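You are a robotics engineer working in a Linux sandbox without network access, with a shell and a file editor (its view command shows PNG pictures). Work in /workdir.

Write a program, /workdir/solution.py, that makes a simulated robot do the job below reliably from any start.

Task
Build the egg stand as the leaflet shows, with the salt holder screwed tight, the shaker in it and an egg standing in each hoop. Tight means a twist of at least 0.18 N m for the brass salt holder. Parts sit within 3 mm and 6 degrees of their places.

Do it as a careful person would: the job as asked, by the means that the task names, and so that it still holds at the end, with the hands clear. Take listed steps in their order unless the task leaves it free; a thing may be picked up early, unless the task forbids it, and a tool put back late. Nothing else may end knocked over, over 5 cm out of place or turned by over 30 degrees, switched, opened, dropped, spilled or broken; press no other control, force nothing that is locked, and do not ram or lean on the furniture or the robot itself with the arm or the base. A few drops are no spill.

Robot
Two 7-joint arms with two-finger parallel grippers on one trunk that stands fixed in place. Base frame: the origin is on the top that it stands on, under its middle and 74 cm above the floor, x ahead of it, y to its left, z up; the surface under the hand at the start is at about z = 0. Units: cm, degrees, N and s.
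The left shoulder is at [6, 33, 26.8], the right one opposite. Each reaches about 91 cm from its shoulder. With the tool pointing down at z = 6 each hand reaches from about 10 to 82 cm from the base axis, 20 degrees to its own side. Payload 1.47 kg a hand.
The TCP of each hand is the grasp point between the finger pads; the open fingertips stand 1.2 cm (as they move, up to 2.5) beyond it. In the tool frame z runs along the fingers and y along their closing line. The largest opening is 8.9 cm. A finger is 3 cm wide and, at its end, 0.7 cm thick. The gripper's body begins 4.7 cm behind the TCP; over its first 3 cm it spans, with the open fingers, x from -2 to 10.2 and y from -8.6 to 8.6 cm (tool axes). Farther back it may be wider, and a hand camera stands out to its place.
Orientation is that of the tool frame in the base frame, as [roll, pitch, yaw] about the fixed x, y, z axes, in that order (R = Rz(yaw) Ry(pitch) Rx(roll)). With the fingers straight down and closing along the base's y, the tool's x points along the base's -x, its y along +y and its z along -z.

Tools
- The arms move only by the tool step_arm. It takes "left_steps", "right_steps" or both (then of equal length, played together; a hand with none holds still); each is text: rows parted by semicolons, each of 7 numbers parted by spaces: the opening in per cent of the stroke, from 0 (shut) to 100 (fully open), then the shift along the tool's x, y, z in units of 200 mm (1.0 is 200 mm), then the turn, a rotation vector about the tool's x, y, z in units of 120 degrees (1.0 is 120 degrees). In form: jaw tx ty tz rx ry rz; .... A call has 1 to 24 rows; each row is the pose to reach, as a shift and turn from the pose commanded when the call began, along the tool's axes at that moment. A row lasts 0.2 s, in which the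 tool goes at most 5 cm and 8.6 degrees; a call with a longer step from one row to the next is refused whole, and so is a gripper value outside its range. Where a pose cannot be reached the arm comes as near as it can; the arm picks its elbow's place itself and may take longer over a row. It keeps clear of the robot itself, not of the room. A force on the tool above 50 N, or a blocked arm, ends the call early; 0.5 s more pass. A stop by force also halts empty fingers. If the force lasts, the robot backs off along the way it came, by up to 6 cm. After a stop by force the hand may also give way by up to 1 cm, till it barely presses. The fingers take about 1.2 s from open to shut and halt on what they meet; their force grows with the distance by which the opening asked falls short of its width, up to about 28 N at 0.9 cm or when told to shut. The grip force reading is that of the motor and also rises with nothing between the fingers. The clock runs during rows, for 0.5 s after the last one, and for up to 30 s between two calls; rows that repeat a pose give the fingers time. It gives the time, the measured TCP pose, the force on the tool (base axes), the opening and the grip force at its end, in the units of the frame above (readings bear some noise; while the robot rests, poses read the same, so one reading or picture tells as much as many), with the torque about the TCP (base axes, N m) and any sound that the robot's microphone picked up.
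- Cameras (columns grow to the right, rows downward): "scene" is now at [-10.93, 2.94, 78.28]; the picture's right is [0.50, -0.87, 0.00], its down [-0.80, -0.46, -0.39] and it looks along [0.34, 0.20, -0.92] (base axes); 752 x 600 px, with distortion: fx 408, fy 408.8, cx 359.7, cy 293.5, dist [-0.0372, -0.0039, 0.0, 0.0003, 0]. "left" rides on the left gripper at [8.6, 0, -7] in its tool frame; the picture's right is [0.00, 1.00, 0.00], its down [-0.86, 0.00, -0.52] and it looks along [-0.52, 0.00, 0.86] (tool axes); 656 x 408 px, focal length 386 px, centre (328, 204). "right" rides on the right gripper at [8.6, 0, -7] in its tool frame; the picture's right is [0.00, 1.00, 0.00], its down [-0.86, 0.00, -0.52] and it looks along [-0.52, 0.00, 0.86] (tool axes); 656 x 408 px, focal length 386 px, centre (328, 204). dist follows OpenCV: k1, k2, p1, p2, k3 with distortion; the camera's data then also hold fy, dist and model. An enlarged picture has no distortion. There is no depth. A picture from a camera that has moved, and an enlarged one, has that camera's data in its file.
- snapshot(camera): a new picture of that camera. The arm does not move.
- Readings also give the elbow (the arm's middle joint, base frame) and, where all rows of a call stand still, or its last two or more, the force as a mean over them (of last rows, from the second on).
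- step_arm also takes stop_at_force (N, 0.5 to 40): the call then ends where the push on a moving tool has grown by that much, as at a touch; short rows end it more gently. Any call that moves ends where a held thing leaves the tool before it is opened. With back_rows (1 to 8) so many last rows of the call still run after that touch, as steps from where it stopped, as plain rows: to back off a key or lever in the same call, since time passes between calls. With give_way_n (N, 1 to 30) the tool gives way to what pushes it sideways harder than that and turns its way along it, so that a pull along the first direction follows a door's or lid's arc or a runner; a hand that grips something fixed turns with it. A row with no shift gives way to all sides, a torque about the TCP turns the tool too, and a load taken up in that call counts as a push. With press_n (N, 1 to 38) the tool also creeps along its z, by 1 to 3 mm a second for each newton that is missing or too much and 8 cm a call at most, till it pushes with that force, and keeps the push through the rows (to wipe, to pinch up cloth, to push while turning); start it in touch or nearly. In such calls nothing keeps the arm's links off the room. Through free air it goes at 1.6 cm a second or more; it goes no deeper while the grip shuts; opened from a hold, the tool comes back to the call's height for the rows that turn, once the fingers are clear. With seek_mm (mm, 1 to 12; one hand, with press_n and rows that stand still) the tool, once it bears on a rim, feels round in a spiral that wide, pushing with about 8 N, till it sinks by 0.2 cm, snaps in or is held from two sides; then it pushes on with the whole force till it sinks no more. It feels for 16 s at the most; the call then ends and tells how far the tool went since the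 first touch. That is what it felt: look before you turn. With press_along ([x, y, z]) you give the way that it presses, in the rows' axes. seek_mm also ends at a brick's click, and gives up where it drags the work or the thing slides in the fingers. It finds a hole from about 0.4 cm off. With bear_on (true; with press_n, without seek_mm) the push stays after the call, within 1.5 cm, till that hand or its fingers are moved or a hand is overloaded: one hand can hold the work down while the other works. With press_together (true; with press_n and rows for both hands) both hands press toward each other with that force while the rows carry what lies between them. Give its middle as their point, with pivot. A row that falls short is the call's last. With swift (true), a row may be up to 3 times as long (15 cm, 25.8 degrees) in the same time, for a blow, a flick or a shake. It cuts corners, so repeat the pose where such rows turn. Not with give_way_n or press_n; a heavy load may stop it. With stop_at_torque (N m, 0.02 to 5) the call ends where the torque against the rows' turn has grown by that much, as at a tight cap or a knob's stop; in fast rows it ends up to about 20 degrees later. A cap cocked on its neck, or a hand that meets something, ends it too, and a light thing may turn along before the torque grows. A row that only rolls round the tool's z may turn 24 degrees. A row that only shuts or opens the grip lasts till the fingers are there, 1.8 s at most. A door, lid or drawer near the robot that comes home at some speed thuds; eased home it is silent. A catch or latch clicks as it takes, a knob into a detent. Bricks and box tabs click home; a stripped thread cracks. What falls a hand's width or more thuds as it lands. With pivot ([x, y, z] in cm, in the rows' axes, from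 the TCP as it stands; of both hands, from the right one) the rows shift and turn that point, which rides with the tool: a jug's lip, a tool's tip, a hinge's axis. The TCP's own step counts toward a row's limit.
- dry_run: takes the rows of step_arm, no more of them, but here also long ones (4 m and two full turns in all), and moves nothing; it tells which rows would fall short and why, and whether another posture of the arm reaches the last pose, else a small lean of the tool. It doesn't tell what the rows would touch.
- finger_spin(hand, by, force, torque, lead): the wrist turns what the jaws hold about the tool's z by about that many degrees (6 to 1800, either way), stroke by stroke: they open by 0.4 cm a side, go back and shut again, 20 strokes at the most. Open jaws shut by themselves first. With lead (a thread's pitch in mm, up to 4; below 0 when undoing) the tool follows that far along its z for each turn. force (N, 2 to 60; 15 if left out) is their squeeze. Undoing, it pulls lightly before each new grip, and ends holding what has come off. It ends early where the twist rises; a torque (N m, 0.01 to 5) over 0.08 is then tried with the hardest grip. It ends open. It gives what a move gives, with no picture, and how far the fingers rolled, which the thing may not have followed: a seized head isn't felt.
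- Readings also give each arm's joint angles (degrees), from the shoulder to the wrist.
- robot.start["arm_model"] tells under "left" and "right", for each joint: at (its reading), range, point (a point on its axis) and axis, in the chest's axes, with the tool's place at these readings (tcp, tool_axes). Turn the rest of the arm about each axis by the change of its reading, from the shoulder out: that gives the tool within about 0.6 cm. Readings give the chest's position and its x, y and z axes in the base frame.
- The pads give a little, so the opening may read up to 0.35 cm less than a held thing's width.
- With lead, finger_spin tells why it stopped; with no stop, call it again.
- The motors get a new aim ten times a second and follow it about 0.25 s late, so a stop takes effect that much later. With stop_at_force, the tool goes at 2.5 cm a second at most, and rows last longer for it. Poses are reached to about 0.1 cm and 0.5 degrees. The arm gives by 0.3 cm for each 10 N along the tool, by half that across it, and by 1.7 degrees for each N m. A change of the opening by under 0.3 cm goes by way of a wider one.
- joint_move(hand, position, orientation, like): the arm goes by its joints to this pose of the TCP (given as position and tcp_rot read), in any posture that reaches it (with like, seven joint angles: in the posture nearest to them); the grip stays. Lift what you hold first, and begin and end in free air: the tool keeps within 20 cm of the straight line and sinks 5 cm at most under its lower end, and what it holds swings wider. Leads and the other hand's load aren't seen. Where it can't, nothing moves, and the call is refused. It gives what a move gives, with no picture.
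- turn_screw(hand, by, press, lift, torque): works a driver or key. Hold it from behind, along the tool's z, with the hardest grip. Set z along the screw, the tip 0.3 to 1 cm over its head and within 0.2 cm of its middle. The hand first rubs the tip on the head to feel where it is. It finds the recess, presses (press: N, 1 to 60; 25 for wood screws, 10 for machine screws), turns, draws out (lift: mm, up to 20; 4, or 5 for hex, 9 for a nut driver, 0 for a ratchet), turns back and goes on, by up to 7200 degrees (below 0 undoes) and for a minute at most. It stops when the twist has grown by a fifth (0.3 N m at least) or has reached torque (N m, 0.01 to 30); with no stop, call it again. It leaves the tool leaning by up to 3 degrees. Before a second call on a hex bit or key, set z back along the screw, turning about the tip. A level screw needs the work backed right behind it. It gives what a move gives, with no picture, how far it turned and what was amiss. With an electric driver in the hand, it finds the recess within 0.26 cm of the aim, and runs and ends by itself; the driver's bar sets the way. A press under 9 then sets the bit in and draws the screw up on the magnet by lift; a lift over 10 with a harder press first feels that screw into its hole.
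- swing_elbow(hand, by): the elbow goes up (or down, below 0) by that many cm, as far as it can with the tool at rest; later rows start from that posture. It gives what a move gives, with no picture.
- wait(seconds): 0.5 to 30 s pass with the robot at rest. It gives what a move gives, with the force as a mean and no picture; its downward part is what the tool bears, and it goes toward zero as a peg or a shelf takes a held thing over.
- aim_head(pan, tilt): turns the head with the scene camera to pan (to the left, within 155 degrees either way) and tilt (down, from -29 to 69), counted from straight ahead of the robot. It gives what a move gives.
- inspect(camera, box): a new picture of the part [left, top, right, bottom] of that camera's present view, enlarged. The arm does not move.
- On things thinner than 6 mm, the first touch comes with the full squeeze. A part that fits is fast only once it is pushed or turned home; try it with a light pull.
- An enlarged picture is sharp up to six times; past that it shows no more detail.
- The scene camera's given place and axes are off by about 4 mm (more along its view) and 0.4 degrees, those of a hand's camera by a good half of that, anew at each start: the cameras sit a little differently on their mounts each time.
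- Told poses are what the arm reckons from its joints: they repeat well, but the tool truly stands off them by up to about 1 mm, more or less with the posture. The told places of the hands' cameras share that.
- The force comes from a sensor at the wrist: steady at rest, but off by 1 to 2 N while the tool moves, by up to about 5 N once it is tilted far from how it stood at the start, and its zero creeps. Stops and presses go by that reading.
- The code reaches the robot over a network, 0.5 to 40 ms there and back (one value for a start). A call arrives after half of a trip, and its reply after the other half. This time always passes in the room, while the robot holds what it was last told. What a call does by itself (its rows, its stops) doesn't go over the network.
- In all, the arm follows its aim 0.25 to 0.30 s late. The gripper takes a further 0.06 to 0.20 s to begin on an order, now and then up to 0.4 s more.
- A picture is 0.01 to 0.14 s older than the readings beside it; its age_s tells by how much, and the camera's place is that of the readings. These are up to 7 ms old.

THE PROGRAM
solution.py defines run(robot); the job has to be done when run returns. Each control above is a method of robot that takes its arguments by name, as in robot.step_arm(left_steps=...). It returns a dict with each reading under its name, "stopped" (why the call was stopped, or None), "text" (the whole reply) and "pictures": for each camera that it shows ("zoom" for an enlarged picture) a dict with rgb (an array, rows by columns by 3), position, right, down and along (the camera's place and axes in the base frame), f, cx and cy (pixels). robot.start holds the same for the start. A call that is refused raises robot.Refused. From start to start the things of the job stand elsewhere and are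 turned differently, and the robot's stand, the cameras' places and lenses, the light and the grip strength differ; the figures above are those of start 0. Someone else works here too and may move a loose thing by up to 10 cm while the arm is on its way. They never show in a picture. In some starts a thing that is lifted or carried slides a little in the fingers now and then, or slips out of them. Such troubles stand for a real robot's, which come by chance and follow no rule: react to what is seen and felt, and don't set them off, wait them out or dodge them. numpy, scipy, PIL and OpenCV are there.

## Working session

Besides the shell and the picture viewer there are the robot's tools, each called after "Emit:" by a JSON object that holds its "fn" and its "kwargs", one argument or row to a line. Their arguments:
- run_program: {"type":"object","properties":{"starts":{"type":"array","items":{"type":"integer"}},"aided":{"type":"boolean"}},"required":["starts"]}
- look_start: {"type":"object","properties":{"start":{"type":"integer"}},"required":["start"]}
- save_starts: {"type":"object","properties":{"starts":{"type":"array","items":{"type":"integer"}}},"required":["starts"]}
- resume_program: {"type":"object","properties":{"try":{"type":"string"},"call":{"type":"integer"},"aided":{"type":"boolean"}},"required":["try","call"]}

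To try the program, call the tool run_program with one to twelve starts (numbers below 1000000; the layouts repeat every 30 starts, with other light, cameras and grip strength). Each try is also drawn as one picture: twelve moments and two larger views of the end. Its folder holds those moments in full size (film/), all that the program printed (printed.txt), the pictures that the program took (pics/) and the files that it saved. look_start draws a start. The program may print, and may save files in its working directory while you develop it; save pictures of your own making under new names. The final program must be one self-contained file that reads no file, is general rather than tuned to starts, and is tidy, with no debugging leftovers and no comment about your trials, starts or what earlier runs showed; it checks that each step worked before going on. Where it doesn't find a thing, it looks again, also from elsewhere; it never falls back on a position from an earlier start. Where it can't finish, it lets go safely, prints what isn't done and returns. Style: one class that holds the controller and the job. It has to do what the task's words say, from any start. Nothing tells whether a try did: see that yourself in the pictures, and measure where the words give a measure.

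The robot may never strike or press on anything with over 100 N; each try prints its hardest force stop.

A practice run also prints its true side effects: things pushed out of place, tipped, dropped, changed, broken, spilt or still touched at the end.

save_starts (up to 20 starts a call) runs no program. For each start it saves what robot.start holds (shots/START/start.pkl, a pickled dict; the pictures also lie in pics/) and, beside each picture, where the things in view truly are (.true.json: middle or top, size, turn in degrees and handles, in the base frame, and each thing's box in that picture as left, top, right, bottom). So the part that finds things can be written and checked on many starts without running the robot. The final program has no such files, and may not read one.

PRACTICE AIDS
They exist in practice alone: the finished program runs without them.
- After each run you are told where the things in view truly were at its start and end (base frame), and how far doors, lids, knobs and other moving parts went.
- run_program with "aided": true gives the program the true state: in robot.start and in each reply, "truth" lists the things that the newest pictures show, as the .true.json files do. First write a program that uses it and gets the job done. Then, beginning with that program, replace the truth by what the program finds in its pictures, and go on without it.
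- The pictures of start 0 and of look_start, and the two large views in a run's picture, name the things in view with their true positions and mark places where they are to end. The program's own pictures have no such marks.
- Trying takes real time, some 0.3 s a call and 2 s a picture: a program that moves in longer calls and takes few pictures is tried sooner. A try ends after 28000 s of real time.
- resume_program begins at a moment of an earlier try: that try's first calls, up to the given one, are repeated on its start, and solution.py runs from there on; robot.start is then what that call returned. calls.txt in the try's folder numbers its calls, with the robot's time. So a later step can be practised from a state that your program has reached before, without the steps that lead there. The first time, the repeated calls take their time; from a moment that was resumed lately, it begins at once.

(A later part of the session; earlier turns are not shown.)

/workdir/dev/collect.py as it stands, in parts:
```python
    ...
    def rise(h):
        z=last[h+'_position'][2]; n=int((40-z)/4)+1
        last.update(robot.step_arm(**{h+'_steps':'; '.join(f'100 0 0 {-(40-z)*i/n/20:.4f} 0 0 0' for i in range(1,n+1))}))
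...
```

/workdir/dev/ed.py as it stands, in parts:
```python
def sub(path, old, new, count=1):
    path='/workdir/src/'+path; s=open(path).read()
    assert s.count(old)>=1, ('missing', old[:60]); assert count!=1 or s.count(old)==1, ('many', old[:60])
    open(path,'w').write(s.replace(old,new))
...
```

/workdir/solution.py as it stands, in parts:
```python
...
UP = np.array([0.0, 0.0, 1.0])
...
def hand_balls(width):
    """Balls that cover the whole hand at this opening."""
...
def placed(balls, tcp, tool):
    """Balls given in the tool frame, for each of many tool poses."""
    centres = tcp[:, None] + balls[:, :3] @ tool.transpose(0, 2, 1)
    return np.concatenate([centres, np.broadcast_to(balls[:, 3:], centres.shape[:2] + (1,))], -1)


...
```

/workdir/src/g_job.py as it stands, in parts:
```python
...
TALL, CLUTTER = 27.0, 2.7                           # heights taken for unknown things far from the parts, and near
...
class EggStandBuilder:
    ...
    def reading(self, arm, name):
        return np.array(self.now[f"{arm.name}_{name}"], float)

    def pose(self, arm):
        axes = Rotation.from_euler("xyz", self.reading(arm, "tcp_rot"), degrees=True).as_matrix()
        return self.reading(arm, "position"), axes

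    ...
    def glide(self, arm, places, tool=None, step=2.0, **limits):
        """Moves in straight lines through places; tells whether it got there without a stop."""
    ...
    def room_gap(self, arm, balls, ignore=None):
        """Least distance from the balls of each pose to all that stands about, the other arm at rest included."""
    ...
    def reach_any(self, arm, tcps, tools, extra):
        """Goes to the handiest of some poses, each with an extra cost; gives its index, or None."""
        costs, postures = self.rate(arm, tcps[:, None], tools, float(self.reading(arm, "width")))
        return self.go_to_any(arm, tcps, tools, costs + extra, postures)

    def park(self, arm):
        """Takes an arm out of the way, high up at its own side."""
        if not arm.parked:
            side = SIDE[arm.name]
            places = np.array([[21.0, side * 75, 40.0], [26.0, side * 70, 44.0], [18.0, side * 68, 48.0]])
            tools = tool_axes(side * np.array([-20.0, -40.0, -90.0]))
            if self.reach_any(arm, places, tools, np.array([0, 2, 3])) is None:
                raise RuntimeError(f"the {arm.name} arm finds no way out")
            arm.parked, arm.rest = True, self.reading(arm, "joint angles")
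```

```bash
cd /workdir && python3 - <<'EOF'
exec(open('dev/ed.py').read())
sub('g_job.py','''            if self.reach_any(arm, places, tools, np.array([0, 2, 3])) is None:
                raise RuntimeError(f"the {arm.name} arm finds no way out")
''','''            while self.reach_any(arm, places, tools, np.array([0, 2, 3])) is None:
                if not self.rise(arm):
                    raise RuntimeError(f"the {arm.name} arm finds no way out")
''')
sub('g_job.py','''    def park(self, arm):
''','''    def rise(self, arm):
        """Lifts a low hand straight up a little, if that way is clear; tells whether it did."""
        tcp, tool = self.pose(arm)
        path = tcp + np.outer(np.linspace(2.0, 10.0, 5), UP)
        balls = placed(hand_balls(float(self.reading(arm, "width"))), path, np.tile(tool, (len(path), 1, 1)))
        clear = tcp[2] < TALL and self.room_gap(arm, balls).min() > 0.0
        return clear and self.glide(arm, path[-1], stop_at_force=10.0)

    def park(self, arm):
''')
EOF
cat src/*.py dev/log.py > solution.py; python3 -c "import solution"; cat src/i_work.py
```

```text
    # ------------------------------------------------------------ planning

    def seats(self, kind, leaving=None):
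        """The free places on the stand for a part of this kind; that of the part leaving counts as free."""
        taken = [thing.origin for thing in self.on_stand() + self.loose if thing.kind == kind and thing is not leaving]
        seats = [Record(place=self.stand.origin + self.stand.axes @ spot, hover=HOVER[kind], spot=spot)
                 for spot in SPOTS[kind]]
        return [seat for seat in seats if all(np.linalg.norm(seat.place - origin) > 3.0 for origin in taken)]

    def table_seats(self, kind):
        """Some bare places on the table to set a part down on, with room round them and handy for both arms."""
        gaps = [flat_distance(MAP, middle_of(thing)) - PARTS[thing.kind].radius - 3.0 * (thing is self.stand)
                for thing in self.things()]
        room = np.min([self.to_clutter, self.to_tall - 6.0, *gaps], 0) - PARTS[kind].radius
        handy = (MAP[..., 0] > 16.0) & (MAP[..., 0] < 48.0) & (np.abs(MAP[..., 1]) < 58.0) & (room > 2.0)
        score = handy * (20.0 + room.clip(0, 7.0) - np.abs(MAP[..., 1]) / 8 - np.abs(MAP[..., 0] - 30.0) / 5)
        return [Record(place=place, hover=7.0, spot=None) for _, place in peaks(score, 1.0, 4.0, 5)]

    def rate_placing(self, arm, held, seat):
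        """Ways to lower a held thing onto a seat, each from a pose that shows it: paths, tools, costs, postures."""
        held = bearing_frame(held, seat)
        tools = upright_frames(held, bearing(self.stand.axes[:, 0]))
        heights = np.linspace(seat.hover - seat.place[2], 0.0, 6)
        paths = (seat.place - tools @ held.origin)[:, None] + heights[:, None] * UP
        target = np.array([*seat.place[:2], ROD_TOP - 1.0 if seat.hover > ROD_TOP else seat.place[2]])
        paths = np.concatenate([(paths[:, 0] + aimed_shift(paths[:, 0], tools, target))[:, None], paths], 1)
        costs, postures = self.rate(arm, paths, tools, GRIPS[held.kind].width + RELEASE)
        if held.kind == "holder" and seat.spot is not None:
            costs += 5.0 * ramp(roll_room(arm.chain, postures), FIRST_TURN + 15.0, 30.0)
        return paths, tools, costs, postures

    def grips(self, thing, suits):
        """All ways to grip a thing that are in reach and that suit, the easiest first."""
        options = []
        for pose in [thing] + [flipped(thing)] * ("stem" in thing.kind and tilt_of(thing) > 60.0):
            tools = grip_frames(pose)
            paths = approach_paths(grip_places(pose, tools), tools)
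            helds = [in_frame(pose, path[-1], tool) for path, tool in zip(paths, tools)]
            good = np.flatnonzero([suits(held) for held in helds])
            for arm, (margin, extra) in product(self.arms, OPENINGS) if len(good) else ():
                opening = GRIPS[thing.kind].width + margin
                costs, postures = self.rate(arm, paths[good], tools[good], opening, ignore=thing)
                costs += angle_between(-tools[good, :, 2], UP) / 30 + ramp(tools[good, 2, 0], 0.0, -0.5) / 2
                options += [Record(arm=arm, thing=thing, pose=pose, held=helds[i], path=paths[i], tool=tools[i],
                                   opening=opening, posture=posture, cost=cost + extra + 0.4 * arm.parked)
                            for i, cost, posture in zip(good, costs, postures) if np.isfinite(cost)]
        return sorted(options, key=lambda option: option.cost)

    def plan(self, thing, seats, suits):
        """The best way to take a thing so that it can be put on one of the seats, or None."""
        best, placing = None, {}
        for option in self.grips(thing, suits) if seats else ():
            if best is not None and option.cost + 0.3 > best.cost:
                break
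            key = (option.arm.name, *np.round(8 * option.held.axes[:, 2]))
            if key not in placing:
                placing[key] = min(self.rate_placing(option.arm, option.held, seat)[2].min() for seat in seats)
            option.cost += placing[key] + min(steepness(option.held), 90.0) / 90
            if np.isfinite(option.cost) and (best is None or option.cost < best.cost):
                best = option
        return best

    def plan_shove(self, thing):
        """The best way to push a thing on the table to where a hand has more room, or None."""
        ways, arm = heading(np.arange(0.0, 360.0, 15.0)), self.arms[0]
        shifts = np.linspace(0.0, SHOVE + 1.0, 5)[:, None, None, None] * np.pad(ways, ((0, 0), (0, 1)))[:, None]
        gaps = np.array([self.room_gap(arm, thing_balls(thing) + [0, 0, 0.5, 0] + shift, thing) for shift in shifts])
        cramped = -self.room_gap(arm, [*middle_of(thing)[:2], 9.5, 9.0] + shifts[-1], thing)
        free = np.flatnonzero(gaps.min(0) > gaps[0] - 0.3)
        if len(free) == 0 or middle_of(thing)[2] > 3.5 or (thing.studied and thing.score < 0.6):
            return None
        paths, tools, index = shove_paths(thing, ways[free])
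        extra = 10.0 + cramped[free][index] + 2.0 * np.abs(np.sum(ways[free][index] * tools[:, :, 0], 1))
        extra[self.to_clutter[map_cell(paths[:, 4:])].min(1) < 2.0] = np.inf
        plans = [Record(arm=arm, thing=thing, pose=thing, held=None, path=path, tool=tool, opening=SHUT,
                        posture=posture, cost=cost + more) for arm in self.arms for path, tool, more, cost, posture
                 in zip(paths, tools, extra, *self.rate(arm, paths, tools, SHUT, ignore=thing)) if cost + more < np.inf]
        return min(plans, key=lambda plan: plan.cost, default=None)

    def urgency(self, thing):
        """How soon a part should be taken: one that sits badly first, then those that the stand may come to block."""
        if middle_of(thing)[2] > 5.0:
            return 9.0
        return 3.0 * float(ramp(flat_distance(thing.origin, self.stand.origin), 19.0, 14.0)) * (thing.kind == "egg")

    def plan_detour(self, things, suits, cost):
        """A way to set one of some things down at a better place on the table, as a list of one plan or none."""
        for thing in things:
            plan = self.plan(thing, self.table_seats(thing.kind), suits)
            if plan is not None:
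                plan.cost += cost
                return [plan]
        return []

    def choose(self, kind):
        """A plan for a part of this kind: to the stand if that is easy, else to stand, lay or push it elsewhere."""
        things = sorted((t for t in self.loose if t.kind == kind), key=lambda t: -t.score - self.urgency(t))
        if not things:
            self.survey()
            raise RuntimeError(f"the {kind} was not to be seen")
        plans = []
        for thing in things:
            plans += filter(None, [self.plan(thing, self.seats(kind, thing), grip_suits)])
            if plans and plans[-1].cost < 5.0 + self.urgency(plans[-1].thing):
                return plans[-1]
        if all(plan.cost > 9.0 + 3.0 * self.detours for plan in plans):
            plans += self.plan_detour(things, can_stand, 4.0)
        if all(plan.cost > 14.0 + 3.0 * self.detours for plan in plans):
            plans += self.plan_detour(things, lambda held: not can_stand(held), 5.0)
        if all(plan.cost > 14.0 + 3.0 * self.detours for plan in plans):
            plans += filter(None, map(self.plan_shove, things))
        if not plans:
            self.refute(things[0], "can't be taken where it was seen")
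        return min(plans, key=lambda plan: plan.cost)

    # ------------------------------------------------------------ picking

    def refute(self, thing, why="is not where it was seen"):
        """Drops a sighting and asks for another look at its place."""
        self.loose = [other for other in self.loose if other is not thing]
        self.refuted.append(thing)
        self.doubt = middle_of(thing)
        raise RuntimeError(f"the {thing.kind} {why}")

    def study(self, thing):
        """Finds from close by how a thing lies or leans."""
        views = self.views_of(middle_of(thing), 19.0, [-15.0, 0.0, 15.0], radius=PARTS[thing.kind].radius + 2.5)
        seen = examine(views, thing)
        if seen.score < 0.4:
            self.refute(thing)
        vars(thing).update(vars(seen), studied=True)

    def sight(self, view, plan):
        """Compares a thing with the plan in a close view and notes what differs; tells whether the plan holds."""
        thing = plan.thing
        fits = [settle([view], plan.pose, 0.45), locate([view], [plan.pose])]
        seen = max(filter(None, fits), key=lambda fit: fit.score)
        if seen.score < 0.4:
            if thing.studied or likeness([view], thing, apart=False)[0] < 0.5:
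                self.refute(thing)
            self.study(thing)
            return False
        stayed = np.linalg.norm(middle_of(seen) - middle_of(thing)) < 0.8
        plain = seen.support > 0.65 and tilt_of(seen) < 1.0
        if plain and thing.kind == "egg":
            free = settle([view], seen, 0.3, free=True)
            plain = tilt_of(free) < 8.0 or free.support < seen.support
        vars(thing).update(vars(seen), studied=thing.studied and stayed)
        if not (plain or thing.studied):
            self.study(thing)
            return False
        return stayed

    def fetch(self, kind):
        """Takes a part of this kind in hand, or learns what it needs to try again."""
        plan = self.choose(kind)
        arm, thing = plan.arm, plan.thing
        if not thing.studied and (tilt_of(thing) > 1.0 or plan.held is None):
            self.study(thing)
            return
        self.park(self.other(arm))
        self.set_jaws(arm, plan.opening)
        self.shunned.append((arm.name, plan.path[-1], plan.tool))
        if not self.travel(arm, plan.posture, plan.path[0], plan.tool):
            return
        if plan.held is None:
            self.shove(arm, thing, plan.path, plan.tool)
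            return
        del self.shunned[-1]
        tool_on_thing = plan.pose.axes.T @ plan.tool
        if self.sight(self.picture(arm), plan):
            self.grasp(arm, thing, thing.axes @ tool_on_thing)

    def shove(self, arm, thing, path, tool):
        """Goes down beside a thing that can't be gripped where it is, and pushes it slowly along the table."""
        if not self.can_glide(arm, path, tool):
            return
        top, near, beside, end = path[[0, 3, 4, -1]]
        arm.way_out, self.doubt = [near, top], middle_of(thing) + (end - beside) / 2
        if not self.glide(arm, [near, beside], tool, step=0.5, stop_at_force=5.0):
            raise RuntimeError(f"the hand met something beside the {thing.kind}")
        self.glide(arm, end, step=0.3, stop_at_force=5.0)
        self.glide(arm, beside, step=1.0)
        self.withdraw(arm)

    def grasp(self, arm, thing, tool):
        """Goes down to a thing from over it, closes the fingers on it and lifts it."""
        grip, opening = GRIPS[thing.kind], arm.opening
        path = approach_paths(grip_places(thing, tool[None]), tool[None])[0]
        self.shunned.append((arm.name, path[-1], tool))
        if not self.can_glide(arm, path, tool):
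            return
        self.glide(arm, path[0], tool)
        arm.way_out, self.doubt = [path[-2], path[0]], middle_of(thing)
        if not self.glide(arm, path[-2:], tool, step=0.5, stop_at_force=5.0):
            if np.linalg.norm(self.pose(arm)[0] - path[-1]) > 0.5:
                raise RuntimeError(f"the hand met something on its way to the {thing.kind}")
            self.glide(arm, self.pose(arm)[0] + 0.1 * UP)
        del self.shunned[-1]
        held = in_frame(thing, *self.pose(arm))
        if thing.kind == "holder" and on_rod(thing, self.stand):
            self.unscrew(arm)
        self.set_jaws(arm, grip.width - grip.squeeze)
        if not arm.opening + 0.2 < self.reading(arm, "width") < grip.width + 0.4:
            self.set_jaws(arm, opening)
            raise RuntimeError(f"the fingers did not close on the {thing.kind}")
        held.origin[1] -= (held.origin + grip.at * held.axes[:, 2])[1]
        arm.held, arm.puts, self.doubt = held, 0, None
        self.loose = [other for other in self.loose if other is not thing]
        if not self.glide(arm, self.pose(arm)[0] + 1.5 * UP, step=0.5, stop_at_force=8.0) and self.now["stopped"]:
            self.glide(arm, path[-1], step=0.5, stop_at_force=8.0)
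            self.doubt = middle_of(self.release(arm))
            raise RuntimeError(f"the {thing.kind} is held fast")
        self.withdraw(arm)

    # ------------------------------------------------------------ placing

    def carry(self, arm, seats):
        """Brings the held thing over one of some seats; gives that seat and the way down, or None.

        Of several hoops it likes those best that the other arm would find hard. A thing that has to be laid on
        its side is laid so that a hand can stand it up from there.
        """
        rated = [self.rate_placing(arm, arm.held, seat) for seat in seats]
        for seat, (_, _, costs, _) in zip(seats, rated):
            if len(seats) > 1 and seat.spot is not None:
                costs -= 0.6 * min(self.rate_placing(self.other(arm), arm.held, seat)[2].min(), 5.0)
        paths, tools, costs, postures = (np.concatenate(column) for column in zip(*rated))
        for i in np.flatnonzero(np.isfinite(costs)) if seats[0].spot is None and not can_stand(arm.held) else ():
            grips = self.grips(from_frame(arm.held, paths[i, -1], tools[i]), can_stand)
            costs[i] += grips[0].cost if grips else 12.0
        best = self.go_to_any(arm, paths[:, 0], tools, costs, postures)
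        if best is None:
            self.shunned += [(arm.name, paths[i, -1], tools[i]) for i in np.argsort(costs)[:5] if np.isfinite(costs[i])]
            return None
        return seats[best * len(seats) // len(paths)], paths[best]

    def lower(self, arm, seat, height, step, force):
        """Brings the held thing upright over a seat, its underside to height; tells whether it met nothing."""
        held, tool = bearing_frame(arm.held, seat), self.aim(arm)[1]
        tool = shortest_turn(tool @ held.axes[:, 2], UP) @ tool
        return self.glide(arm, [*seat.place[:2], height] - tool @ held.origin, tool, step, stop_at_force=force)

    def underside(self, arm, seat):
        return from_frame(bearing_frame(arm.held, seat), *self.pose(arm)).origin[2]

    def come_over(self, arm, seat, height):
        """Brings the held thing over a seat and down to height, checks its grip there and notes the force at rest."""
        arm.way_out = [self.pose(arm)[0] + 2.0 * UP]
        clear = self.lower(arm, seat, seat.hover, 1.0, 6.0)
        arm.way_out.insert(0, self.pose(arm)[0])
        clear = clear and self.lower(arm, seat, height, 0.5, 5.0)
        self.check_grip(arm, self.picture(arm))
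        if not (clear and self.lower(arm, seat, height, 0.2, 5.0)):
            raise RuntimeError(f"the hand met something while it brought the {arm.held.kind}")
        arm.unloaded = self.felt(arm)

    def give_way(self, arm, seat, nudge=0.0):
        """Shifts a seat along the sideways push that the hand feels: as far as the arm is bent, and a nudge more."""
        push = (self.felt(arm) - arm.unloaded) * [1, 1, 0]
        force = np.linalg.norm(push)
        seat.place = seat.place + unit(push) * (GIVE * min(force, 5.0) + nudge * ramp(force, 0.2, 0.6))

    def ease_down(self, arm, seat, height, enough, step, force, slack=0.0):
        """Lowers toward height till the underside is below enough, or by slack more for each new try.

        After a touch it gives way and tries again.
        """
        for again in range(6):
            self.lower(arm, seat, height, step, force * (1 + again / 4))
            if self.underside(arm, seat) < enough + again * slack:
                return
            self.give_way(arm, seat, 0.04 if arm.held.kind in ON_ROD else 0.08)
            if seat.spot is not None and arm.held.kind in ON_ROD and self.underside(arm, seat) < THREADED:
                self.check_height(arm, self.picture(arm))
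            else:
                self.check_grip(arm, self.picture(arm))
            if self.underside(arm, seat) < enough:
                return
            self.lower(arm, seat, self.underside(arm, seat) + 0.08, 0.1, 10.0)
        raise RuntimeError(f"the {arm.held.kind} does not go down")

    def release(self, arm):
        """Lets go; gives the thing as it was left."""
        thing, arm.held = from_frame(arm.held, *self.pose(arm)), None
        self.set_jaws(arm, GRIPS[thing.kind].width + RELEASE)
        return thing

    def put(self, arm):
        """Puts the held part on the stand, or on the table if its grip is of no use for that."""
        kind, planned, seats = arm.held.kind, arm.held, self.seats(arm.held.kind)
        arm.puts += 1
        way = self.carry(arm, seats) if seats and arm.puts <= 3 and grip_suits(planned) else None
        view = None if way is None else self.picture(arm)
        if view is None or not self.check_grip(arm, view):
            self.set_down(arm)
            return
        seat, path = way
        self.check_stand(arm, view)
        expected, seat.place = seat.place, self.stand.origin + self.stand.axes @ seat.spot
        slid = angle_between(planned.axes[:, 2], arm.held.axes[:, 2]) > 4.0 or not grip_suits(arm.held)
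        if slid or np.linalg.norm(seat.place - expected) > 0.6:
            return
        self.shunned.append((arm.name, path[-1], view.tool))
        if not self.can_glide(arm, path[1:], view.tool):
            return
        self.come_over(arm, seat, CHECK_HEIGHT[kind])
        self.seat_part(arm, seat)
        del self.shunned[-1]
        self.withdraw(arm)
        self.doubt, views = self.stand.origin, [self.picture(arm)]
        self.fit_stand(views, self.stand.origin)
        if not self.confirm(views, kind, seat.spot):
            raise RuntimeError(f"the {kind} is not in its place")
        self.doubt = None

    def seat_part(self, arm, seat):
        """Takes the held part from just over its seat all the way home, and lets go."""
        kind, home = arm.held.kind, seat.place[2]
        if not grip_suits(arm.held):
            raise RuntimeError(f"the {kind} has slid in the fingers")
        if kind == "holder":
            self.ease_down(arm, seat, home, THREAD_START, 0.08, 3.0)
            self.start_thread(arm)
            self.screw(arm)
            return
        if kind in ON_ROD:
            self.ease_down(arm, seat, THREADED - 0.4, THREADED, 0.1, 6.0)
            self.give_way(arm, seat)
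        if kind != "egg":
            self.ease_down(arm, seat, home + 0.6, home + 0.9, 0.4, 10.0 if kind in ON_ROD else 6.0)
        # The fingertips may reach a hoop just before the egg does.
        self.ease_down(arm, seat, home - 0.5, home + 0.3, 0.08, 5.0 if kind in ON_ROD else 2.0, 0.12 * (kind == "egg"))
        left = self.release(arm)
        if kind == "carrier":
            self.stand.axes = turn(bearing(left.axes[:, 0]) * UP)

    def start_thread(self, arm):
        """Gives the holder its first turn under a light push, and tries with a light pull that it has caught."""
        tcp, tool = self.aim(arm)
        angle = min(FIRST_TURN, roll_room(arm.chain, self.reading(arm, "joint angles")) - 5.0)
        self.glide(arm, tcp, turn(-angle * UP) @ tool, press_n=4.0, pivot=arm.held.origin.tolist())
        arm.aim, seated = None, self.pose(arm)[0]
        self.glide(arm, seated + 0.4 * UP, step=0.05, stop_at_force=8.0)
        if self.pose(arm)[0][2] > seated[2] + 0.15:
            raise RuntimeError("the holder does not catch on its thread")

    def screw(self, arm):
        """Takes a new grip right on the holder's axis, and turns it down till the wrist feels that it is tight."""
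        (tcp, tool), axis = self.pose(arm), self.release(arm).origin
        arm.aim, stopped = None, None
        self.glide(arm, [*axis[:2], tcp[2]], shortest_turn(tool[:, 2], -UP) @ tool)
        for _ in range(6):
            stopped = self.call(arm, "finger_spin", hand=arm.name, by=720, lead=THREAD_PITCH_MM, torque=TIGHT, force=15)
            if stopped:
                break
        self.tight = "torque asked for" in (stopped or "")
        arm.aim, arm.opening = None, float(self.reading(arm, "width"))

    def unscrew(self, arm):
        """Undoes a holder that went on badly."""
        self.tight = False
        for _ in range(3):
            if self.call(arm, "finger_spin", hand=arm.name, by=-900, lead=-THREAD_PITCH_MM, torque=1.0, force=25):
                break
        arm.aim = None

    def confirm(self, views, kind, spot):
        """Reviews a part on the stand, from close by if the views leave a doubt; tells whether it is there."""
        count, loose = len(self.fitted), list(self.loose)
        seen = self.review(views, kind, spot)
        if len(self.fitted) == count:
            try:
                self.loose = loose + [seen]
                views = self.views_of(middle_of(seen), 19.0, [-15.0, 0.0])
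            finally:
                self.loose = list(loose)
            self.fit_stand(views, self.stand.origin)
            self.review(views, kind, spot)
        return len(self.fitted) > count or len(self.loose) > len(loose)

    def set_down(self, arm):
        """Stands or lays the held thing on a bare place of the table."""
        seats = self.table_seats(arm.held.kind)
        way = self.carry(arm, seats) if seats else None
        if way is None:
            raise RuntimeError(f"there is no room to set the {arm.held.kind} down")
        self.detours += 1
        doubt = 0.0 if self.check_grip(arm, self.picture(arm)) else 2.0
        self.come_over(arm, way[0], 1.5 + doubt)
        self.ease_down(arm, way[0], -0.6 - doubt, 0.4 + doubt, 0.1, 2.0)
        thing = self.release(arm)
        if tilt_of(thing) < 20.0:
            thing = resting_poses(thing.kind, middle_of(thing), bearing(thing.axes[:, 0]))[0]
        self.loose.append(Record(**vars(thing), score=1.0, studied=False))
        self.withdraw(arm)

    # ------------------------------------------------------------ the whole job

    def install(self, kind):
        """Brings one more part of this kind to the stand, trying again after whatever goes wrong."""
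        wanted, setbacks, self.detours = self.wanted(kind), 0, 0
        for _ in range(40):
            try:
                for arm in self.arms:
                    self.withdraw(arm)
                holding = [arm for arm in self.arms if arm.held is not None]
                if self.doubt is not None:
                    self.look_again(kind)
                elif holding:
                    self.put(holding[0])
                else:
                    self.fetch(kind)
            except (RuntimeError, self.robot.Refused) as setback:
                print(f"Setback: {setback}.")
                setbacks += 1
            if self.wanted(kind) < wanted:
                return
            if setbacks > 10:
                break
        raise RuntimeError(f"the {kind} could not be fitted")

    def inspect_stand(self):
        """Looks at the finished stand from all sides, and takes off the list what does not sit well."""
        views = self.views_of(self.stand.origin + 9.0 * UP, 25.0, [-15.0, 0.0], count=4)
        self.find_stand(views)
        for thing in [thing for thing in self.fitted if thing.kind not in ON_ROD]:
            self.fitted = [other for other in self.fitted if other is not thing]
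            if not self.confirm(views, thing.kind, thing.origin):
                self.doubt = self.stand.origin

    def let_go(self):
        """Leaves both hands empty and out of the way."""
        for arm in sorted(self.arms, key=lambda a: a.parked):
            for step in (self.withdraw, self.set_down, self.lay_down, self.withdraw, self.park):
                try:
                    if arm.held is not None or step in (self.withdraw, self.park):
                        step(arm)
                except (RuntimeError, self.robot.Refused) as setback:
                    print(f"Setback: {setback}.")

    def lay_down(self, arm):
        """Lowers the held thing where it is till it rests on something, and lets go."""
        tcp = self.pose(arm)[0]
        arm.way_out = [tcp + 2.0 * UP]
        self.glide(arm, tcp * [1, 1, 0], step=0.3, stop_at_force=4.0)
        self.release(arm)

    def build(self):
        """Does the whole job, and prints how far it got."""
        try:
            self.get_bearings()
            for _ in range(4):
                for kind in SPOTS:
                    while self.wanted(kind):
                        self.install(kind)
                self.inspect_stand()
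                if not any(self.wanted(kind) for kind in SPOTS):
                    break
        except (RuntimeError, self.robot.Refused) as reason:
            print(f"Giving up: {reason}.")
        self.let_go()
        left = [f"{self.wanted(kind)} x {kind}" for kind in SPOTS if self.wanted(kind)]
        print(f"Not fitted: {', '.join(left)}." if left else "The egg stand is built.")


def run(robot):
    EggStandBuilder(robot).build()
```

```bash
cd /workdir && cat src/*.py > solution.py && cp solution.py dev/final_v3.py && rm -rf dev/src_v3 && cp -r src dev/src_v3 && python3 -c "import solution" && awk 'length>120' solution.py | wc -l; python3 -m pyflakes solution.py 2>&1 | head
```

```text
0
python3.13: No module named pyflakes
```

Emit:
{"fn": "run_program", "kwargs": {
  "starts": [350,351,352,353,354,355,356,357,358,359]
}}

```text
start 350: the program ran to its end; ended at 687 s after 376 calls; force stops 0; side effects: none; picture: runs/032_start350/film.png
truly, at the start (base frame, cm): egg stand foot middle [42.2, 5.1, 6.5], turned -8.0 degrees; short brass stem middle [17.2, 2.3, 1.7], turned -31.0 degrees; egg carrier middle [31.9, -17.8, 0.9], turned -74.0 degrees; long black stem middle [28.8, 3.5, 2.3], turned -108.0 degrees; blue salt shaker middle [30.2, 44.7, 3.2], turned 95.0 degrees; boiled egg middle [11.4, 10.6, 2.9], turned -92.0 degrees; boiled egg middle [7.3, 20.0, 2.9], turned 105.0 degrees; boiled egg middle [34.5, 21.0, 2.9], turned -23.0 degrees; boiled egg middle [41.3, 21.9, 2.9], turned 90.0 degrees; boiled egg middle [21.3, 8.5, 2.9], turned -144.0 degrees; boiled egg middle [47.0, 31.1, 2.9], turned 107.0 degrees; brass salt holder middle [16.0, -10.4, 1.8], turned -54.0 degrees; pulp egg flat middle [32.0,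 33.0, 0.9], turned -90.0 degrees; egg stand leaflet middle [61.2, 9.2, 13.3], turned -91.0 degrees; yellow scrap tray middle [43.0, -36.0, 1.3], turned -90.0 degrees
truly, at the end (base frame, cm): egg stand foot middle [42.2, 5.1, 6.5], turned -8.0 degrees; short brass stem middle [42.1, 5.1, 3.9], turned 37.0 degrees; egg carrier middle [42.1, 5.2, 6.5], turned -53.0 degrees; long black stem middle [42.1, 5.1, 9.7], turned -138.0 degrees; blue salt shaker middle [42.2, 5.2, 16.8], turned 105.0 degrees; boiled egg middle [48.3, 5.9, 7.7], turned -175.0 degrees; boiled egg middle [36.0, 4.4, 7.7], turned -58.0 degrees; boiled egg middle [45.8, 0.2, 7.7], turned 51.0 degrees; boiled egg middle [38.4, 10.1, 7.7], turned -91.0 degrees; boiled egg middle [44.6, 10.8, 7.7], turned -138.0 degrees; boiled egg middle [39.7, -0.6, 7.7], turned -135.0 degrees; brass salt holder middle [42.2, 5.1, 13.8], turned -62.0 degrees; peg board middle [26.0, -68.5, 1.0], turned -90.0 degrees
Setback: the fingers did not close on the carrier.
The egg stand is built.

start 351: the program ran to its end; ended at 689 s after 387 calls; force stops 0; side effects: none; picture: runs/032_start351/film.png
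truly, at the start (base frame, cm): egg stand foot middle [42.2, -15.4, 6.5], turned 175.0 degrees; short brass stem middle [29.1, -12.7, 1.7], turned 114.0 degrees; egg carrier middle [37.2, -35.4, 0.9], turned 57.0 degrees; long black stem middle [29.1, -20.0, 2.3], turned 138.0 degrees; blue salt shaker middle [29.2, -2.4, 3.2], turned 174.0 degrees; boiled egg middle [17.4, 0.9, 2.9], turned 169.0 degrees; boiled egg middle [20.5, -10.3, 2.9], turned -47.0 degrees; boiled egg middle [46.9, -2.7, 2.9], turned -16.0 degrees; boiled egg middle [35.2, -0.8, 2.9], turned 8.0 degrees; boiled egg middle [52.9, 15.2, 2.9], turned 24.0 degrees; boiled egg middle [14.4, 12.3, 2.9], turned -11.0 degrees; egg stand leaflet middle [61.9, -13.0, 13.3], turned -90.0 degrees; pulp egg flat middle [32.0, 13.0, 0.9], turned -90.0 degrees; yellow scrap tray middle [43.0, -56.0, 1.3], turned -90.0 degrees; worn brown seal middle [33.0, -59.0, 0.4], turned -90.0 degrees
truly, at the end (base frame, cm): egg stand foot middle [42.2, -15.4, 6.5], turned 175.0 degrees; short brass stem middle [42.3, -15.4, 3.9], turned 127.0 degrees; egg carrier middle [42.2, -15.4, 6.5], turned 37.0 degrees; long black stem middle [42.2, -15.4, 9.7], turned 145.0 degrees; blue salt shaker middle [42.1, -15.4, 16.8], turned 130.0 degrees; boiled egg middle [47.2, -11.7, 7.7], turned -76.0 degrees; boiled egg middle [41.5, -9.2, 7.7], turned 43.0 degrees; boiled egg middle [37.2, -19.1, 7.7], turned 137.0 degrees; boiled egg middle [36.5, -13.0, 7.7], turned -95.0 degrees; boiled egg middle [47.9, -17.8, 7.7], turned 52.0 degrees; boiled egg middle [43.0, -21.6, 7.7], turned -20.0 degrees; brass salt holder middle [42.2, -15.4, 13.8], turned 57.0 degrees; peg board middle [26.0, -88.5, 1.0], turned -90.0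 degrees; new red seal middle [25.0, -59.0, 0.4], turned -90.0 degrees; worn brown seal middle [33.0, -59.0, 0.4], turned -90.0 degrees
The egg stand is built.

start 352: the program ran to its end; ended at 644 s after 366 calls; force stops 0; side effects: none; picture: runs/032_start352/film.png
truly, at the start (base frame, cm): egg stand foot middle [35.0, -14.2, 6.5], turned -85.0 degrees; short brass stem middle [28.2, -0.1, 1.7], turned -91.0 degrees; egg carrier middle [38.6, -35.5, 0.9], turned -30.0 degrees; long black stem middle [48.1, -14.4, 2.3], turned 104.0 degrees; blue salt shaker middle [24.1, -5.2, 3.2], turned -96.0 degrees; boiled egg middle [46.4, -4.2, 2.9], turned -177.0 degrees; boiled egg middle [9.6, -3.3, 2.9], turned 152.0 degrees; boiled egg middle [37.0, 21.0, 3.2], turned -9.0 degrees; boiled egg middle [38.5, 1.3, 2.9], turned 58.0 degrees; brass salt holder middle [16.4, -17.3, 1.8], turned -155.0 degrees; egg stand leaflet middle [61.2, -11.6, 13.3], turned -91.0 degrees; pulp egg flat middle [32.3, 15.6, 0.9], turned -101.0 degrees; yellow scrap tray middle [43.0, -56.0, 1.3], turned -90.0 degrees
truly, at the end (base frame, cm): egg stand foot middle [35.0, -14.2, 6.5], turned -85.0 degrees; short brass stem middle [35.0, -14.2, 3.9], turned -83.0 degrees; egg carrier middle [35.0, -14.2, 6.5], turned 22.0 degrees; long black stem middle [35.0, -14.2, 9.7], turned 110.0 degrees; blue salt shaker middle [34.9, -14.2, 16.8], turned -86.0 degrees; boiled egg middle [30.0, -10.4, 7.7], turned -54.0 degrees; boiled egg middle [40.7, -11.8, 7.7], turned -55.0 degrees; boiled egg middle [29.2, -16.6, 7.7], turned -60.0 degrees; boiled egg middle [35.8, -8.0, 7.7], turned -110.0 degrees; boiled egg middle [34.1, -20.3, 7.7], turned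 -134.0 degrees; boiled egg middle [39.9, -18.0, 7.7], turned -153.0 degrees; brass salt holder middle [35.0, -14.2, 13.8], turned -148.0 degrees; peg board middle [26.0, -88.5, 1.0], turned -90.0 degrees; new red seal middle [25.0, -59.0, 0.4], turned -90.0 degrees; worn brown seal middle [33.0, -59.0, 0.4], turned -90.0 degrees
The egg stand is built.

start 353: the program ran to its end; ended at 720 s after 382 calls; force stops 0; side effects: none; picture: runs/032_start353/film.png
truly, at the start (base frame, cm): egg stand foot middle [36.9, 13.4, 6.5], turned -97.0 degrees; short brass stem middle [35.0, 2.4, 1.7], turned 155.0 degrees; egg carrier middle [41.1, -11.8, 0.9], turned -76.0 degrees; long black stem middle [22.2, 16.8, 2.3], turned -26.0 degrees; blue salt shaker middle [21.8, 24.7, 3.2], turned -34.0 degrees; boiled egg middle [13.7, 43.4, 2.9], turned -134.0 degrees; boiled egg middle [42.7, 25.5, 2.9], turned -43.0 degrees; boiled egg middle [49.7, 52.1, 2.9], turned -73.0 degrees; boiled egg middle [54.9, 40.9, 2.9], turned -146.0 degrees; boiled egg middle [23.0, 1.8, 2.9], turned -15.0 degrees; brass salt holder middle [11.1, -11.3, 1.8], turned 99.0 degrees; egg stand leaflet middle [61.9, 12.0, 13.3], turned -90.0 degrees; pulp egg flat middle [32.0, 38.0, 0.9], turned -90.0 degrees
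truly, at the end (base frame, cm): egg stand foot middle [37.0, 13.4, 6.5], turned -97.0 degrees; short brass stem middle [36.9, 13.4, 3.9], turned 170.0 degrees; egg carrier middle [37.0, 13.4, 6.5], turned -53.0 degrees; long black stem middle [37.0, 13.4, 9.7], turned -35.0 degrees; blue salt shaker middle [37.0, 13.4, 16.8], turned -61.0 degrees; boiled egg middle [30.8, 12.6, 7.7], turned 21.0 degrees; boiled egg middle [43.2, 14.2, 7.7], turned -27.0 degrees; boiled egg middle [39.3, 19.1, 7.7], turned -106.0 degrees; boiled egg middle [33.2, 18.3, 7.7], turned 46.0 degrees; boiled egg middle [40.8, 8.5, 7.7], turned 112.0 degrees; boiled egg middle [34.6, 7.7, 7.7], turned -14.0 degrees; brass salt holder middle [37.0, 13.4, 13.8], turned 104.0 degrees; peg board middle [26.0, -63.5, 1.0], turned -90.0 degrees
The egg stand is built.

start 354: the program ran to its end; ended at 741 s after 397 calls; force stops 0; side effects: none; picture: runs/032_start354/film.png
truly, at the start (base frame, cm): egg stand foot middle [34.8, 24.3, 6.5], turned 0.0 degrees; short brass stem middle [15.8, -7.8, 1.7], turned 1.0 degrees; egg carrier middle [38.7, -2.4, 0.9], turned 84.0 degrees; blue salt shaker middle [28.5, 10.2, 3.2], turned 7.0 degrees; boiled egg middle [23.7, 25.5, 2.9], turned 82.0 degrees; boiled egg middle [20.9, 18.1, 2.9], turned 102.0 degrees; boiled egg middle [50.5, 50.3, 2.9], turned -123.0 degrees; boiled egg middle [48.0, 25.1, 2.9], turned -90.0 degrees; boiled egg middle [16.9, 44.9, 2.9], turned -69.0 degrees; boiled egg middle [41.6, 37.3, 3.5], turned -95.0 degrees; pulp egg flat middle [35.1, 41.2, 0.9], turned -95.0 degrees; egg stand leaflet middle [61.9, 17.0, 13.3], turned -90.0 degrees
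truly, at the end (base frame, cm): egg stand foot middle [34.8, 24.3, 6.5], turned 1.0 degrees; short brass stem middle [34.8, 24.3, 3.9], turned -17.0 degrees; egg carrier middle [34.7, 24.3, 6.5], turned 143.0 degrees; long black stem middle [34.7, 24.3, 9.7], turned 158.0 degrees; blue salt shaker middle [34.8, 24.3, 16.8], turned -44.0 degrees; boiled egg middle [29.0, 21.9, 7.7], turned 87.0 degrees; boiled egg middle [34.0, 18.1, 7.7], turned 140.0 degrees; boiled egg middle [39.7, 20.5, 7.7], turned 116.0 degrees; boiled egg middle [29.8, 28.0, 7.7], turned -112.0 degrees; boiled egg middle [40.5, 26.7, 7.7], turned -71.0 degrees; boiled egg middle [35.5, 30.4, 7.7], turned -90.0 degrees; brass salt holder middle [34.8, 24.3, 13.8], turned 122.0 degrees; peg board middle [26.0, -58.5, 1.0], turned -90.0 degrees; clear globe middle [23.0, -101.0, 4.6], turned -90.0 degrees
The egg stand is built.

start 355: the program ran to its end; ended at 816 s after 454 calls; force stops 0; side effects: none; picture: runs/032_start355/film.png
truly, at the start (base frame, cm): egg stand foot middle [32.7, -3.9, 6.5], turned -87.0 degrees; egg carrier middle [37.6, -24.1, 0.9], turned -2.0 degrees; long black stem middle [32.4, 11.9, 2.3], turned -97.0 degrees; boiled egg middle [13.4, 8.6, 2.9], turned 118.0 degrees; boiled egg middle [42.1, 35.2, 2.9], turned 132.0 degrees; boiled egg middle [47.4, 18.6, 2.9], turned -28.0 degrees; boiled egg middle [43.9, 10.6, 2.9], turned 138.0 degrees; brass salt holder middle [21.6, -8.9, 1.8], turned -177.0 degrees; egg stand leaflet middle [61.9, -3.0, 13.3], turned -90.0 degrees; pulp egg flat middle [32.0, 23.0, 0.9], turned -90.0 degrees
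truly, at the end (base frame, cm): egg stand foot middle [32.7, -3.9, 6.5], turned -87.0 degrees; short brass stem middle [32.7, -3.9, 3.9], turned -23.0 degrees; egg carrier middle [32.8, -4.0, 6.5], turned -23.0 degrees; long black stem middle [32.8, -4.0, 9.7], turned -82.0 degrees; blue salt shaker middle [32.7, -4.0, 16.8], turned -68.0 degrees; boiled egg middle [32.0, 2.2, 7.7], turned -109.0 degrees; boiled egg middle [33.5, -10.1, 7.7], turned 41.0 degrees; boiled egg middle [37.7, -0.2, 7.7], turned -98.0 degrees; boiled egg middle [27.8, -7.7, 7.7], turned -120.0 degrees; boiled egg middle [27.1, -1.5, 7.7], turned 121.0 degrees; boiled egg middle [38.5, -6.4, 7.7], turned -72.0 degrees; brass salt holder middle [32.7, -3.9, 13.8], turned 175.0 degrees; peg board middle [26.0, -78.5, 1.0], turned -90.0 degrees
Setback: the egg is not in its place.
The egg stand is built.

start 356: the program ran to its end; ended at 753 s after 429 calls; force stops 0; side effects: none; picture: runs/032_start356/film.png
truly, at the start (base frame, cm): egg stand foot middle [39.2, 4.0, 6.5], turned -177.0 degrees; short brass stem middle [9.2, 3.6, 1.7], turned -59.0 degrees; egg carrier middle [34.3, -16.9, 0.9], turned -54.0 degrees; long black stem middle [20.8, 4.5, 2.3], turned -151.0 degrees; blue salt shaker middle [22.4, -0.8, 3.2], turned 103.0 degrees; boiled egg middle [25.3, 19.7, 2.9], turned -65.0 degrees; boiled egg middle [47.5, 43.0, 2.9], turned -53.0 degrees; boiled egg middle [22.2, 10.9, 2.9], turned 77.0 degrees; boiled egg middle [31.5, 33.5, 3.2], turned 52.0 degrees; boiled egg middle [42.4, 15.9, 2.9], turned 20.0 degrees; boiled egg middle [11.0, 11.9, 2.9], turned 65.0 degrees; brass salt holder middle [12.9, -18.6, 1.8], turned 127.0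 degrees; egg stand leaflet middle [61.9, 7.0, 13.3], turned -90.0 degrees; pulp egg flat middle [28.1, 34.3, 0.9], turned -95.0 degrees; yellow scrap tray middle [43.0, -36.0, 1.3], turned -90.0 degrees
truly, at the end (base frame, cm): egg stand foot middle [39.2, 4.0, 6.5], turned -177.0 degrees; short brass stem middle [39.3, 4.0, 3.9], turned -98.0 degrees; egg carrier middle [39.2, 4.0, 6.5], turned -68.0 degrees; long black stem middle [39.2, 4.1, 9.7], turned -145.0 degrees; blue salt shaker middle [39.2, 4.0, 16.8], turned 110.0 degrees; boiled egg middle [43.0, 8.9, 7.7], turned 10.0 degrees; boiled egg middle [41.6, -1.7, 7.7], turned -132.0 degrees; boiled egg middle [36.8, 9.8, 7.7], turned 116.0 degrees; boiled egg middle [35.4, -0.9, 7.7], turned 110.0 degrees; boiled egg middle [45.4, 3.2, 7.7], turned 15.0 degrees; boiled egg middle [33.1, 4.8, 7.7], turned -103.0 degrees; brass salt holder middle [39.2, 4.0, 13.8], turned -138.0 degrees; peg board middle [26.0, -68.5, 1.0], turned -90.0 degrees
The egg stand is built.

start 357: the program ran to its end; ended at 900 s after 533 calls; force stops 0; side effects: none; picture: runs/032_start357/film.png
truly, at the start (base frame, cm): egg stand foot middle [36.4, -11.5, 6.5], turned -86.0 degrees; short brass stem middle [38.2, -42.9, 1.7], turned -122.0 degrees; egg carrier middle [37.5, -30.0, 0.9], turned 8.0 degrees; long black stem middle [13.8, -5.7, 2.3], turned 37.0 degrees; blue salt shaker middle [16.2, -15.8, 3.2], turned -140.0 degrees; boiled egg middle [39.7, 0.3, 2.9], turned 17.0 degrees; boiled egg middle [10.9, 5.6, 2.9], turned -31.0 degrees; boiled egg middle [21.9, 1.4, 2.9], turned -154.0 degrees; boiled egg middle [33.4, 28.6, 2.9], turned -83.0 degrees; boiled egg middle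 [57.6, 16.1, 2.9], turned -150.0 degrees; boiled egg middle [23.3, -10.0, 2.9], turned -89.0 degrees; brass salt holder middle [25.6, -50.9, 1.8], turned 13.0 degrees; egg stand leaflet middle [61.1, -13.2, 13.3], turned -91.0 degrees; pulp egg flat middle [32.0, 13.0, 0.9], turned -90.0 degrees
truly, at the end (base frame, cm): egg stand foot middle [36.1, -11.4, 6.5], turned -84.0 degrees; short brass stem middle [36.2, -11.3, 3.9], turned -35.0 degrees; egg carrier middle [36.1, -11.3, 6.5], turned -27.0 degrees; long black stem middle [36.1, -11.3, 9.7], turned 25.0 degrees; blue salt shaker middle [36.1, -11.3, 16.8], turned -106.0 degrees; boiled egg middle [36.4, -17.5, 7.7], turned -61.0 degrees; boiled egg middle [35.9, -5.1, 7.7], turned -30.0 degrees; boiled egg middle [41.4, -8.0, 7.7], turned -174.0 degrees; boiled egg middle [41.6, -14.2, 7.7], turned -101.0 degrees; boiled egg middle [30.6, -8.5, 7.7], turned -92.0 degrees; boiled egg middle [30.9, -14.7, 7.7], turned -96.0 degrees; brass salt holder middle [36.1, -11.4, 13.8], turned 130.0 degrees; peg board middle [26.0, -88.5, 1.0], turned -90.0 degrees; new red seal middle [25.0, -59.0, 0.4], turned -90.0 degrees; worn brown seal middle [33.0, -59.0, 0.4], turned -90.0 degrees
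Setback: the brass stem does not go down.
Setback: the brass stem does not go down.
Setback: the brass stem does not go down.
Setback: the carrier slipped out of the fingers.
The egg stand is built.

start 358: the program ran to its end; ended at 749 s after 399 calls; force stops 0; side effects: none; picture: runs/032_start358/film.png
truly, at the start (base frame, cm): egg stand foot middle [37.5, 6.8, 6.5], turned -94.0 degrees; short brass stem middle [26.9, 12.6, 1.7], turned 44.0 degrees; egg carrier middle [39.0, -16.7, 0.9], turned 12.0 degrees; long black stem middle [17.4, -8.2, 2.3], turned -152.0 degrees; blue salt shaker middle [41.3, 21.0, 3.2], turned -32.0 degrees; boiled egg middle [54.5, 35.0, 2.9], turned 38.0 degrees; boiled egg middle [2.8, 17.6, 2.9], turned 4.0 degrees; boiled egg middle [15.9, 2.1, 2.9], turned 15.0 degrees; boiled egg middle [23.4, 20.2, 2.9], turned -168.0 degrees; boiled egg middle [15.3, 13.2, 2.9], turned 9.0 degrees; brass salt holder middle [11.1, -9.6, 1.8], turned 20.0 degrees; egg stand leaflet middle [61.3, 8.2, 13.3], turned -91.0 degrees; pulp egg flat middle [32.0, 33.0, 0.9], turned -90.0 degrees
truly, at the end (base frame, cm): egg stand foot middle [37.5, 6.7, 6.5], turned -93.0 degrees; short brass stem middle [37.5, 6.7, 3.9], turned 38.0 degrees; egg carrier middle [37.5, 6.7, 6.5], turned -89.0 degrees; long black stem middle [37.5, 6.7, 9.7], turned -141.0 degrees; blue salt shaker middle [37.6, 6.7, 16.8], turned -18.0 degrees; boiled egg middle [42.9, 3.7, 7.7], turned -12.0 degrees; boiled egg middle [32.1, 9.7, 7.7], turned 146.0 degrees; boiled egg middle [37.7, 0.5, 7.7], turned 54.0 degrees; boiled egg middle [37.4, 12.9, 7.7], turned 39.0 degrees; boiled egg middle [42.8, 9.9, 7.7], turned 62.0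 degrees; boiled egg middle [32.2, 3.5, 7.7], turned -41.0 degrees; brass salt holder middle [37.5, 6.7, 13.8], turned 94.0 degrees; peg board middle [26.0, -68.5, 1.0], turned -90.0 degrees
The egg stand is built.

start 359: the program ran to its end; ended at 688 s after 390 calls; force stops 0; side effects: none; picture: runs/032_start359/film.png
truly, at the start (base frame, cm): egg stand foot middle [26.8, -1.8, 6.5], turned -91.0 degrees; short brass stem middle [8.8, -14.9, 1.7], turned -145.0 degrees; egg carrier middle [26.7, -24.0, 0.9], turned -63.0 degrees; long black stem middle [8.8, -19.7, 2.3], turned 5.0 degrees; blue salt shaker middle [2.7, -8.6, 3.2], turned 159.0 degrees; boiled egg middle [9.2, 1.4, 2.9], turned -72.0 degrees; boiled egg middle [42.1, 13.9, 2.9], turned -50.0 degrees; boiled egg middle [39.0, 5.9, 2.9], turned 57.0 degrees; boiled egg middle [38.7, -7.8, 2.9], turned -175.0 degrees; boiled egg middle [32.3, 33.9, 2.9], turned -73.0 degrees; boiled egg middle [15.4, -8.0, 2.9], turned -121.0 degrees; egg stand leaflet middle [56.9, -8.0, 13.3], turned -90.0 degrees; pulp egg flat middle [27.0, 18.0, 0.9], turned -90.0 degrees
truly, at the end (base frame, cm): egg stand foot middle [26.8, -1.8, 6.5], turned -91.0 degrees; short brass stem middle [26.8, -1.8, 3.9], turned -147.0 degrees; egg carrier middle [26.8, -1.8, 6.5], turned -105.0 degrees; long black stem middle [26.8, -1.8, 9.7], turned 8.0 degrees; blue salt shaker middle [26.8, -1.8, 16.8], turned 127.0 degrees; boiled egg middle [22.4, 2.6, 7.7], turned -34.0 degrees; boiled egg middle [20.8, -3.4, 7.7], turned 176.0 degrees; boiled egg middle [32.8, -0.2, 7.7], turned 96.0 degrees; boiled egg middle [31.2, -6.2, 7.7], turned 167.0 degrees; boiled egg middle [28.4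, 4.2, 7.7], turned 2.0 degrees; boiled egg middle [25.2, -7.8, 7.7], turned -124.0 degrees; brass salt holder middle [26.8, -1.8, 13.8], turned -47.0 degrees; peg board middle [21.0, -83.5, 1.0], turned -90.0 degrees; new red seal middle [20.0, -54.0, 0.4], turned -90.0 degrees
The egg stand is built.
```

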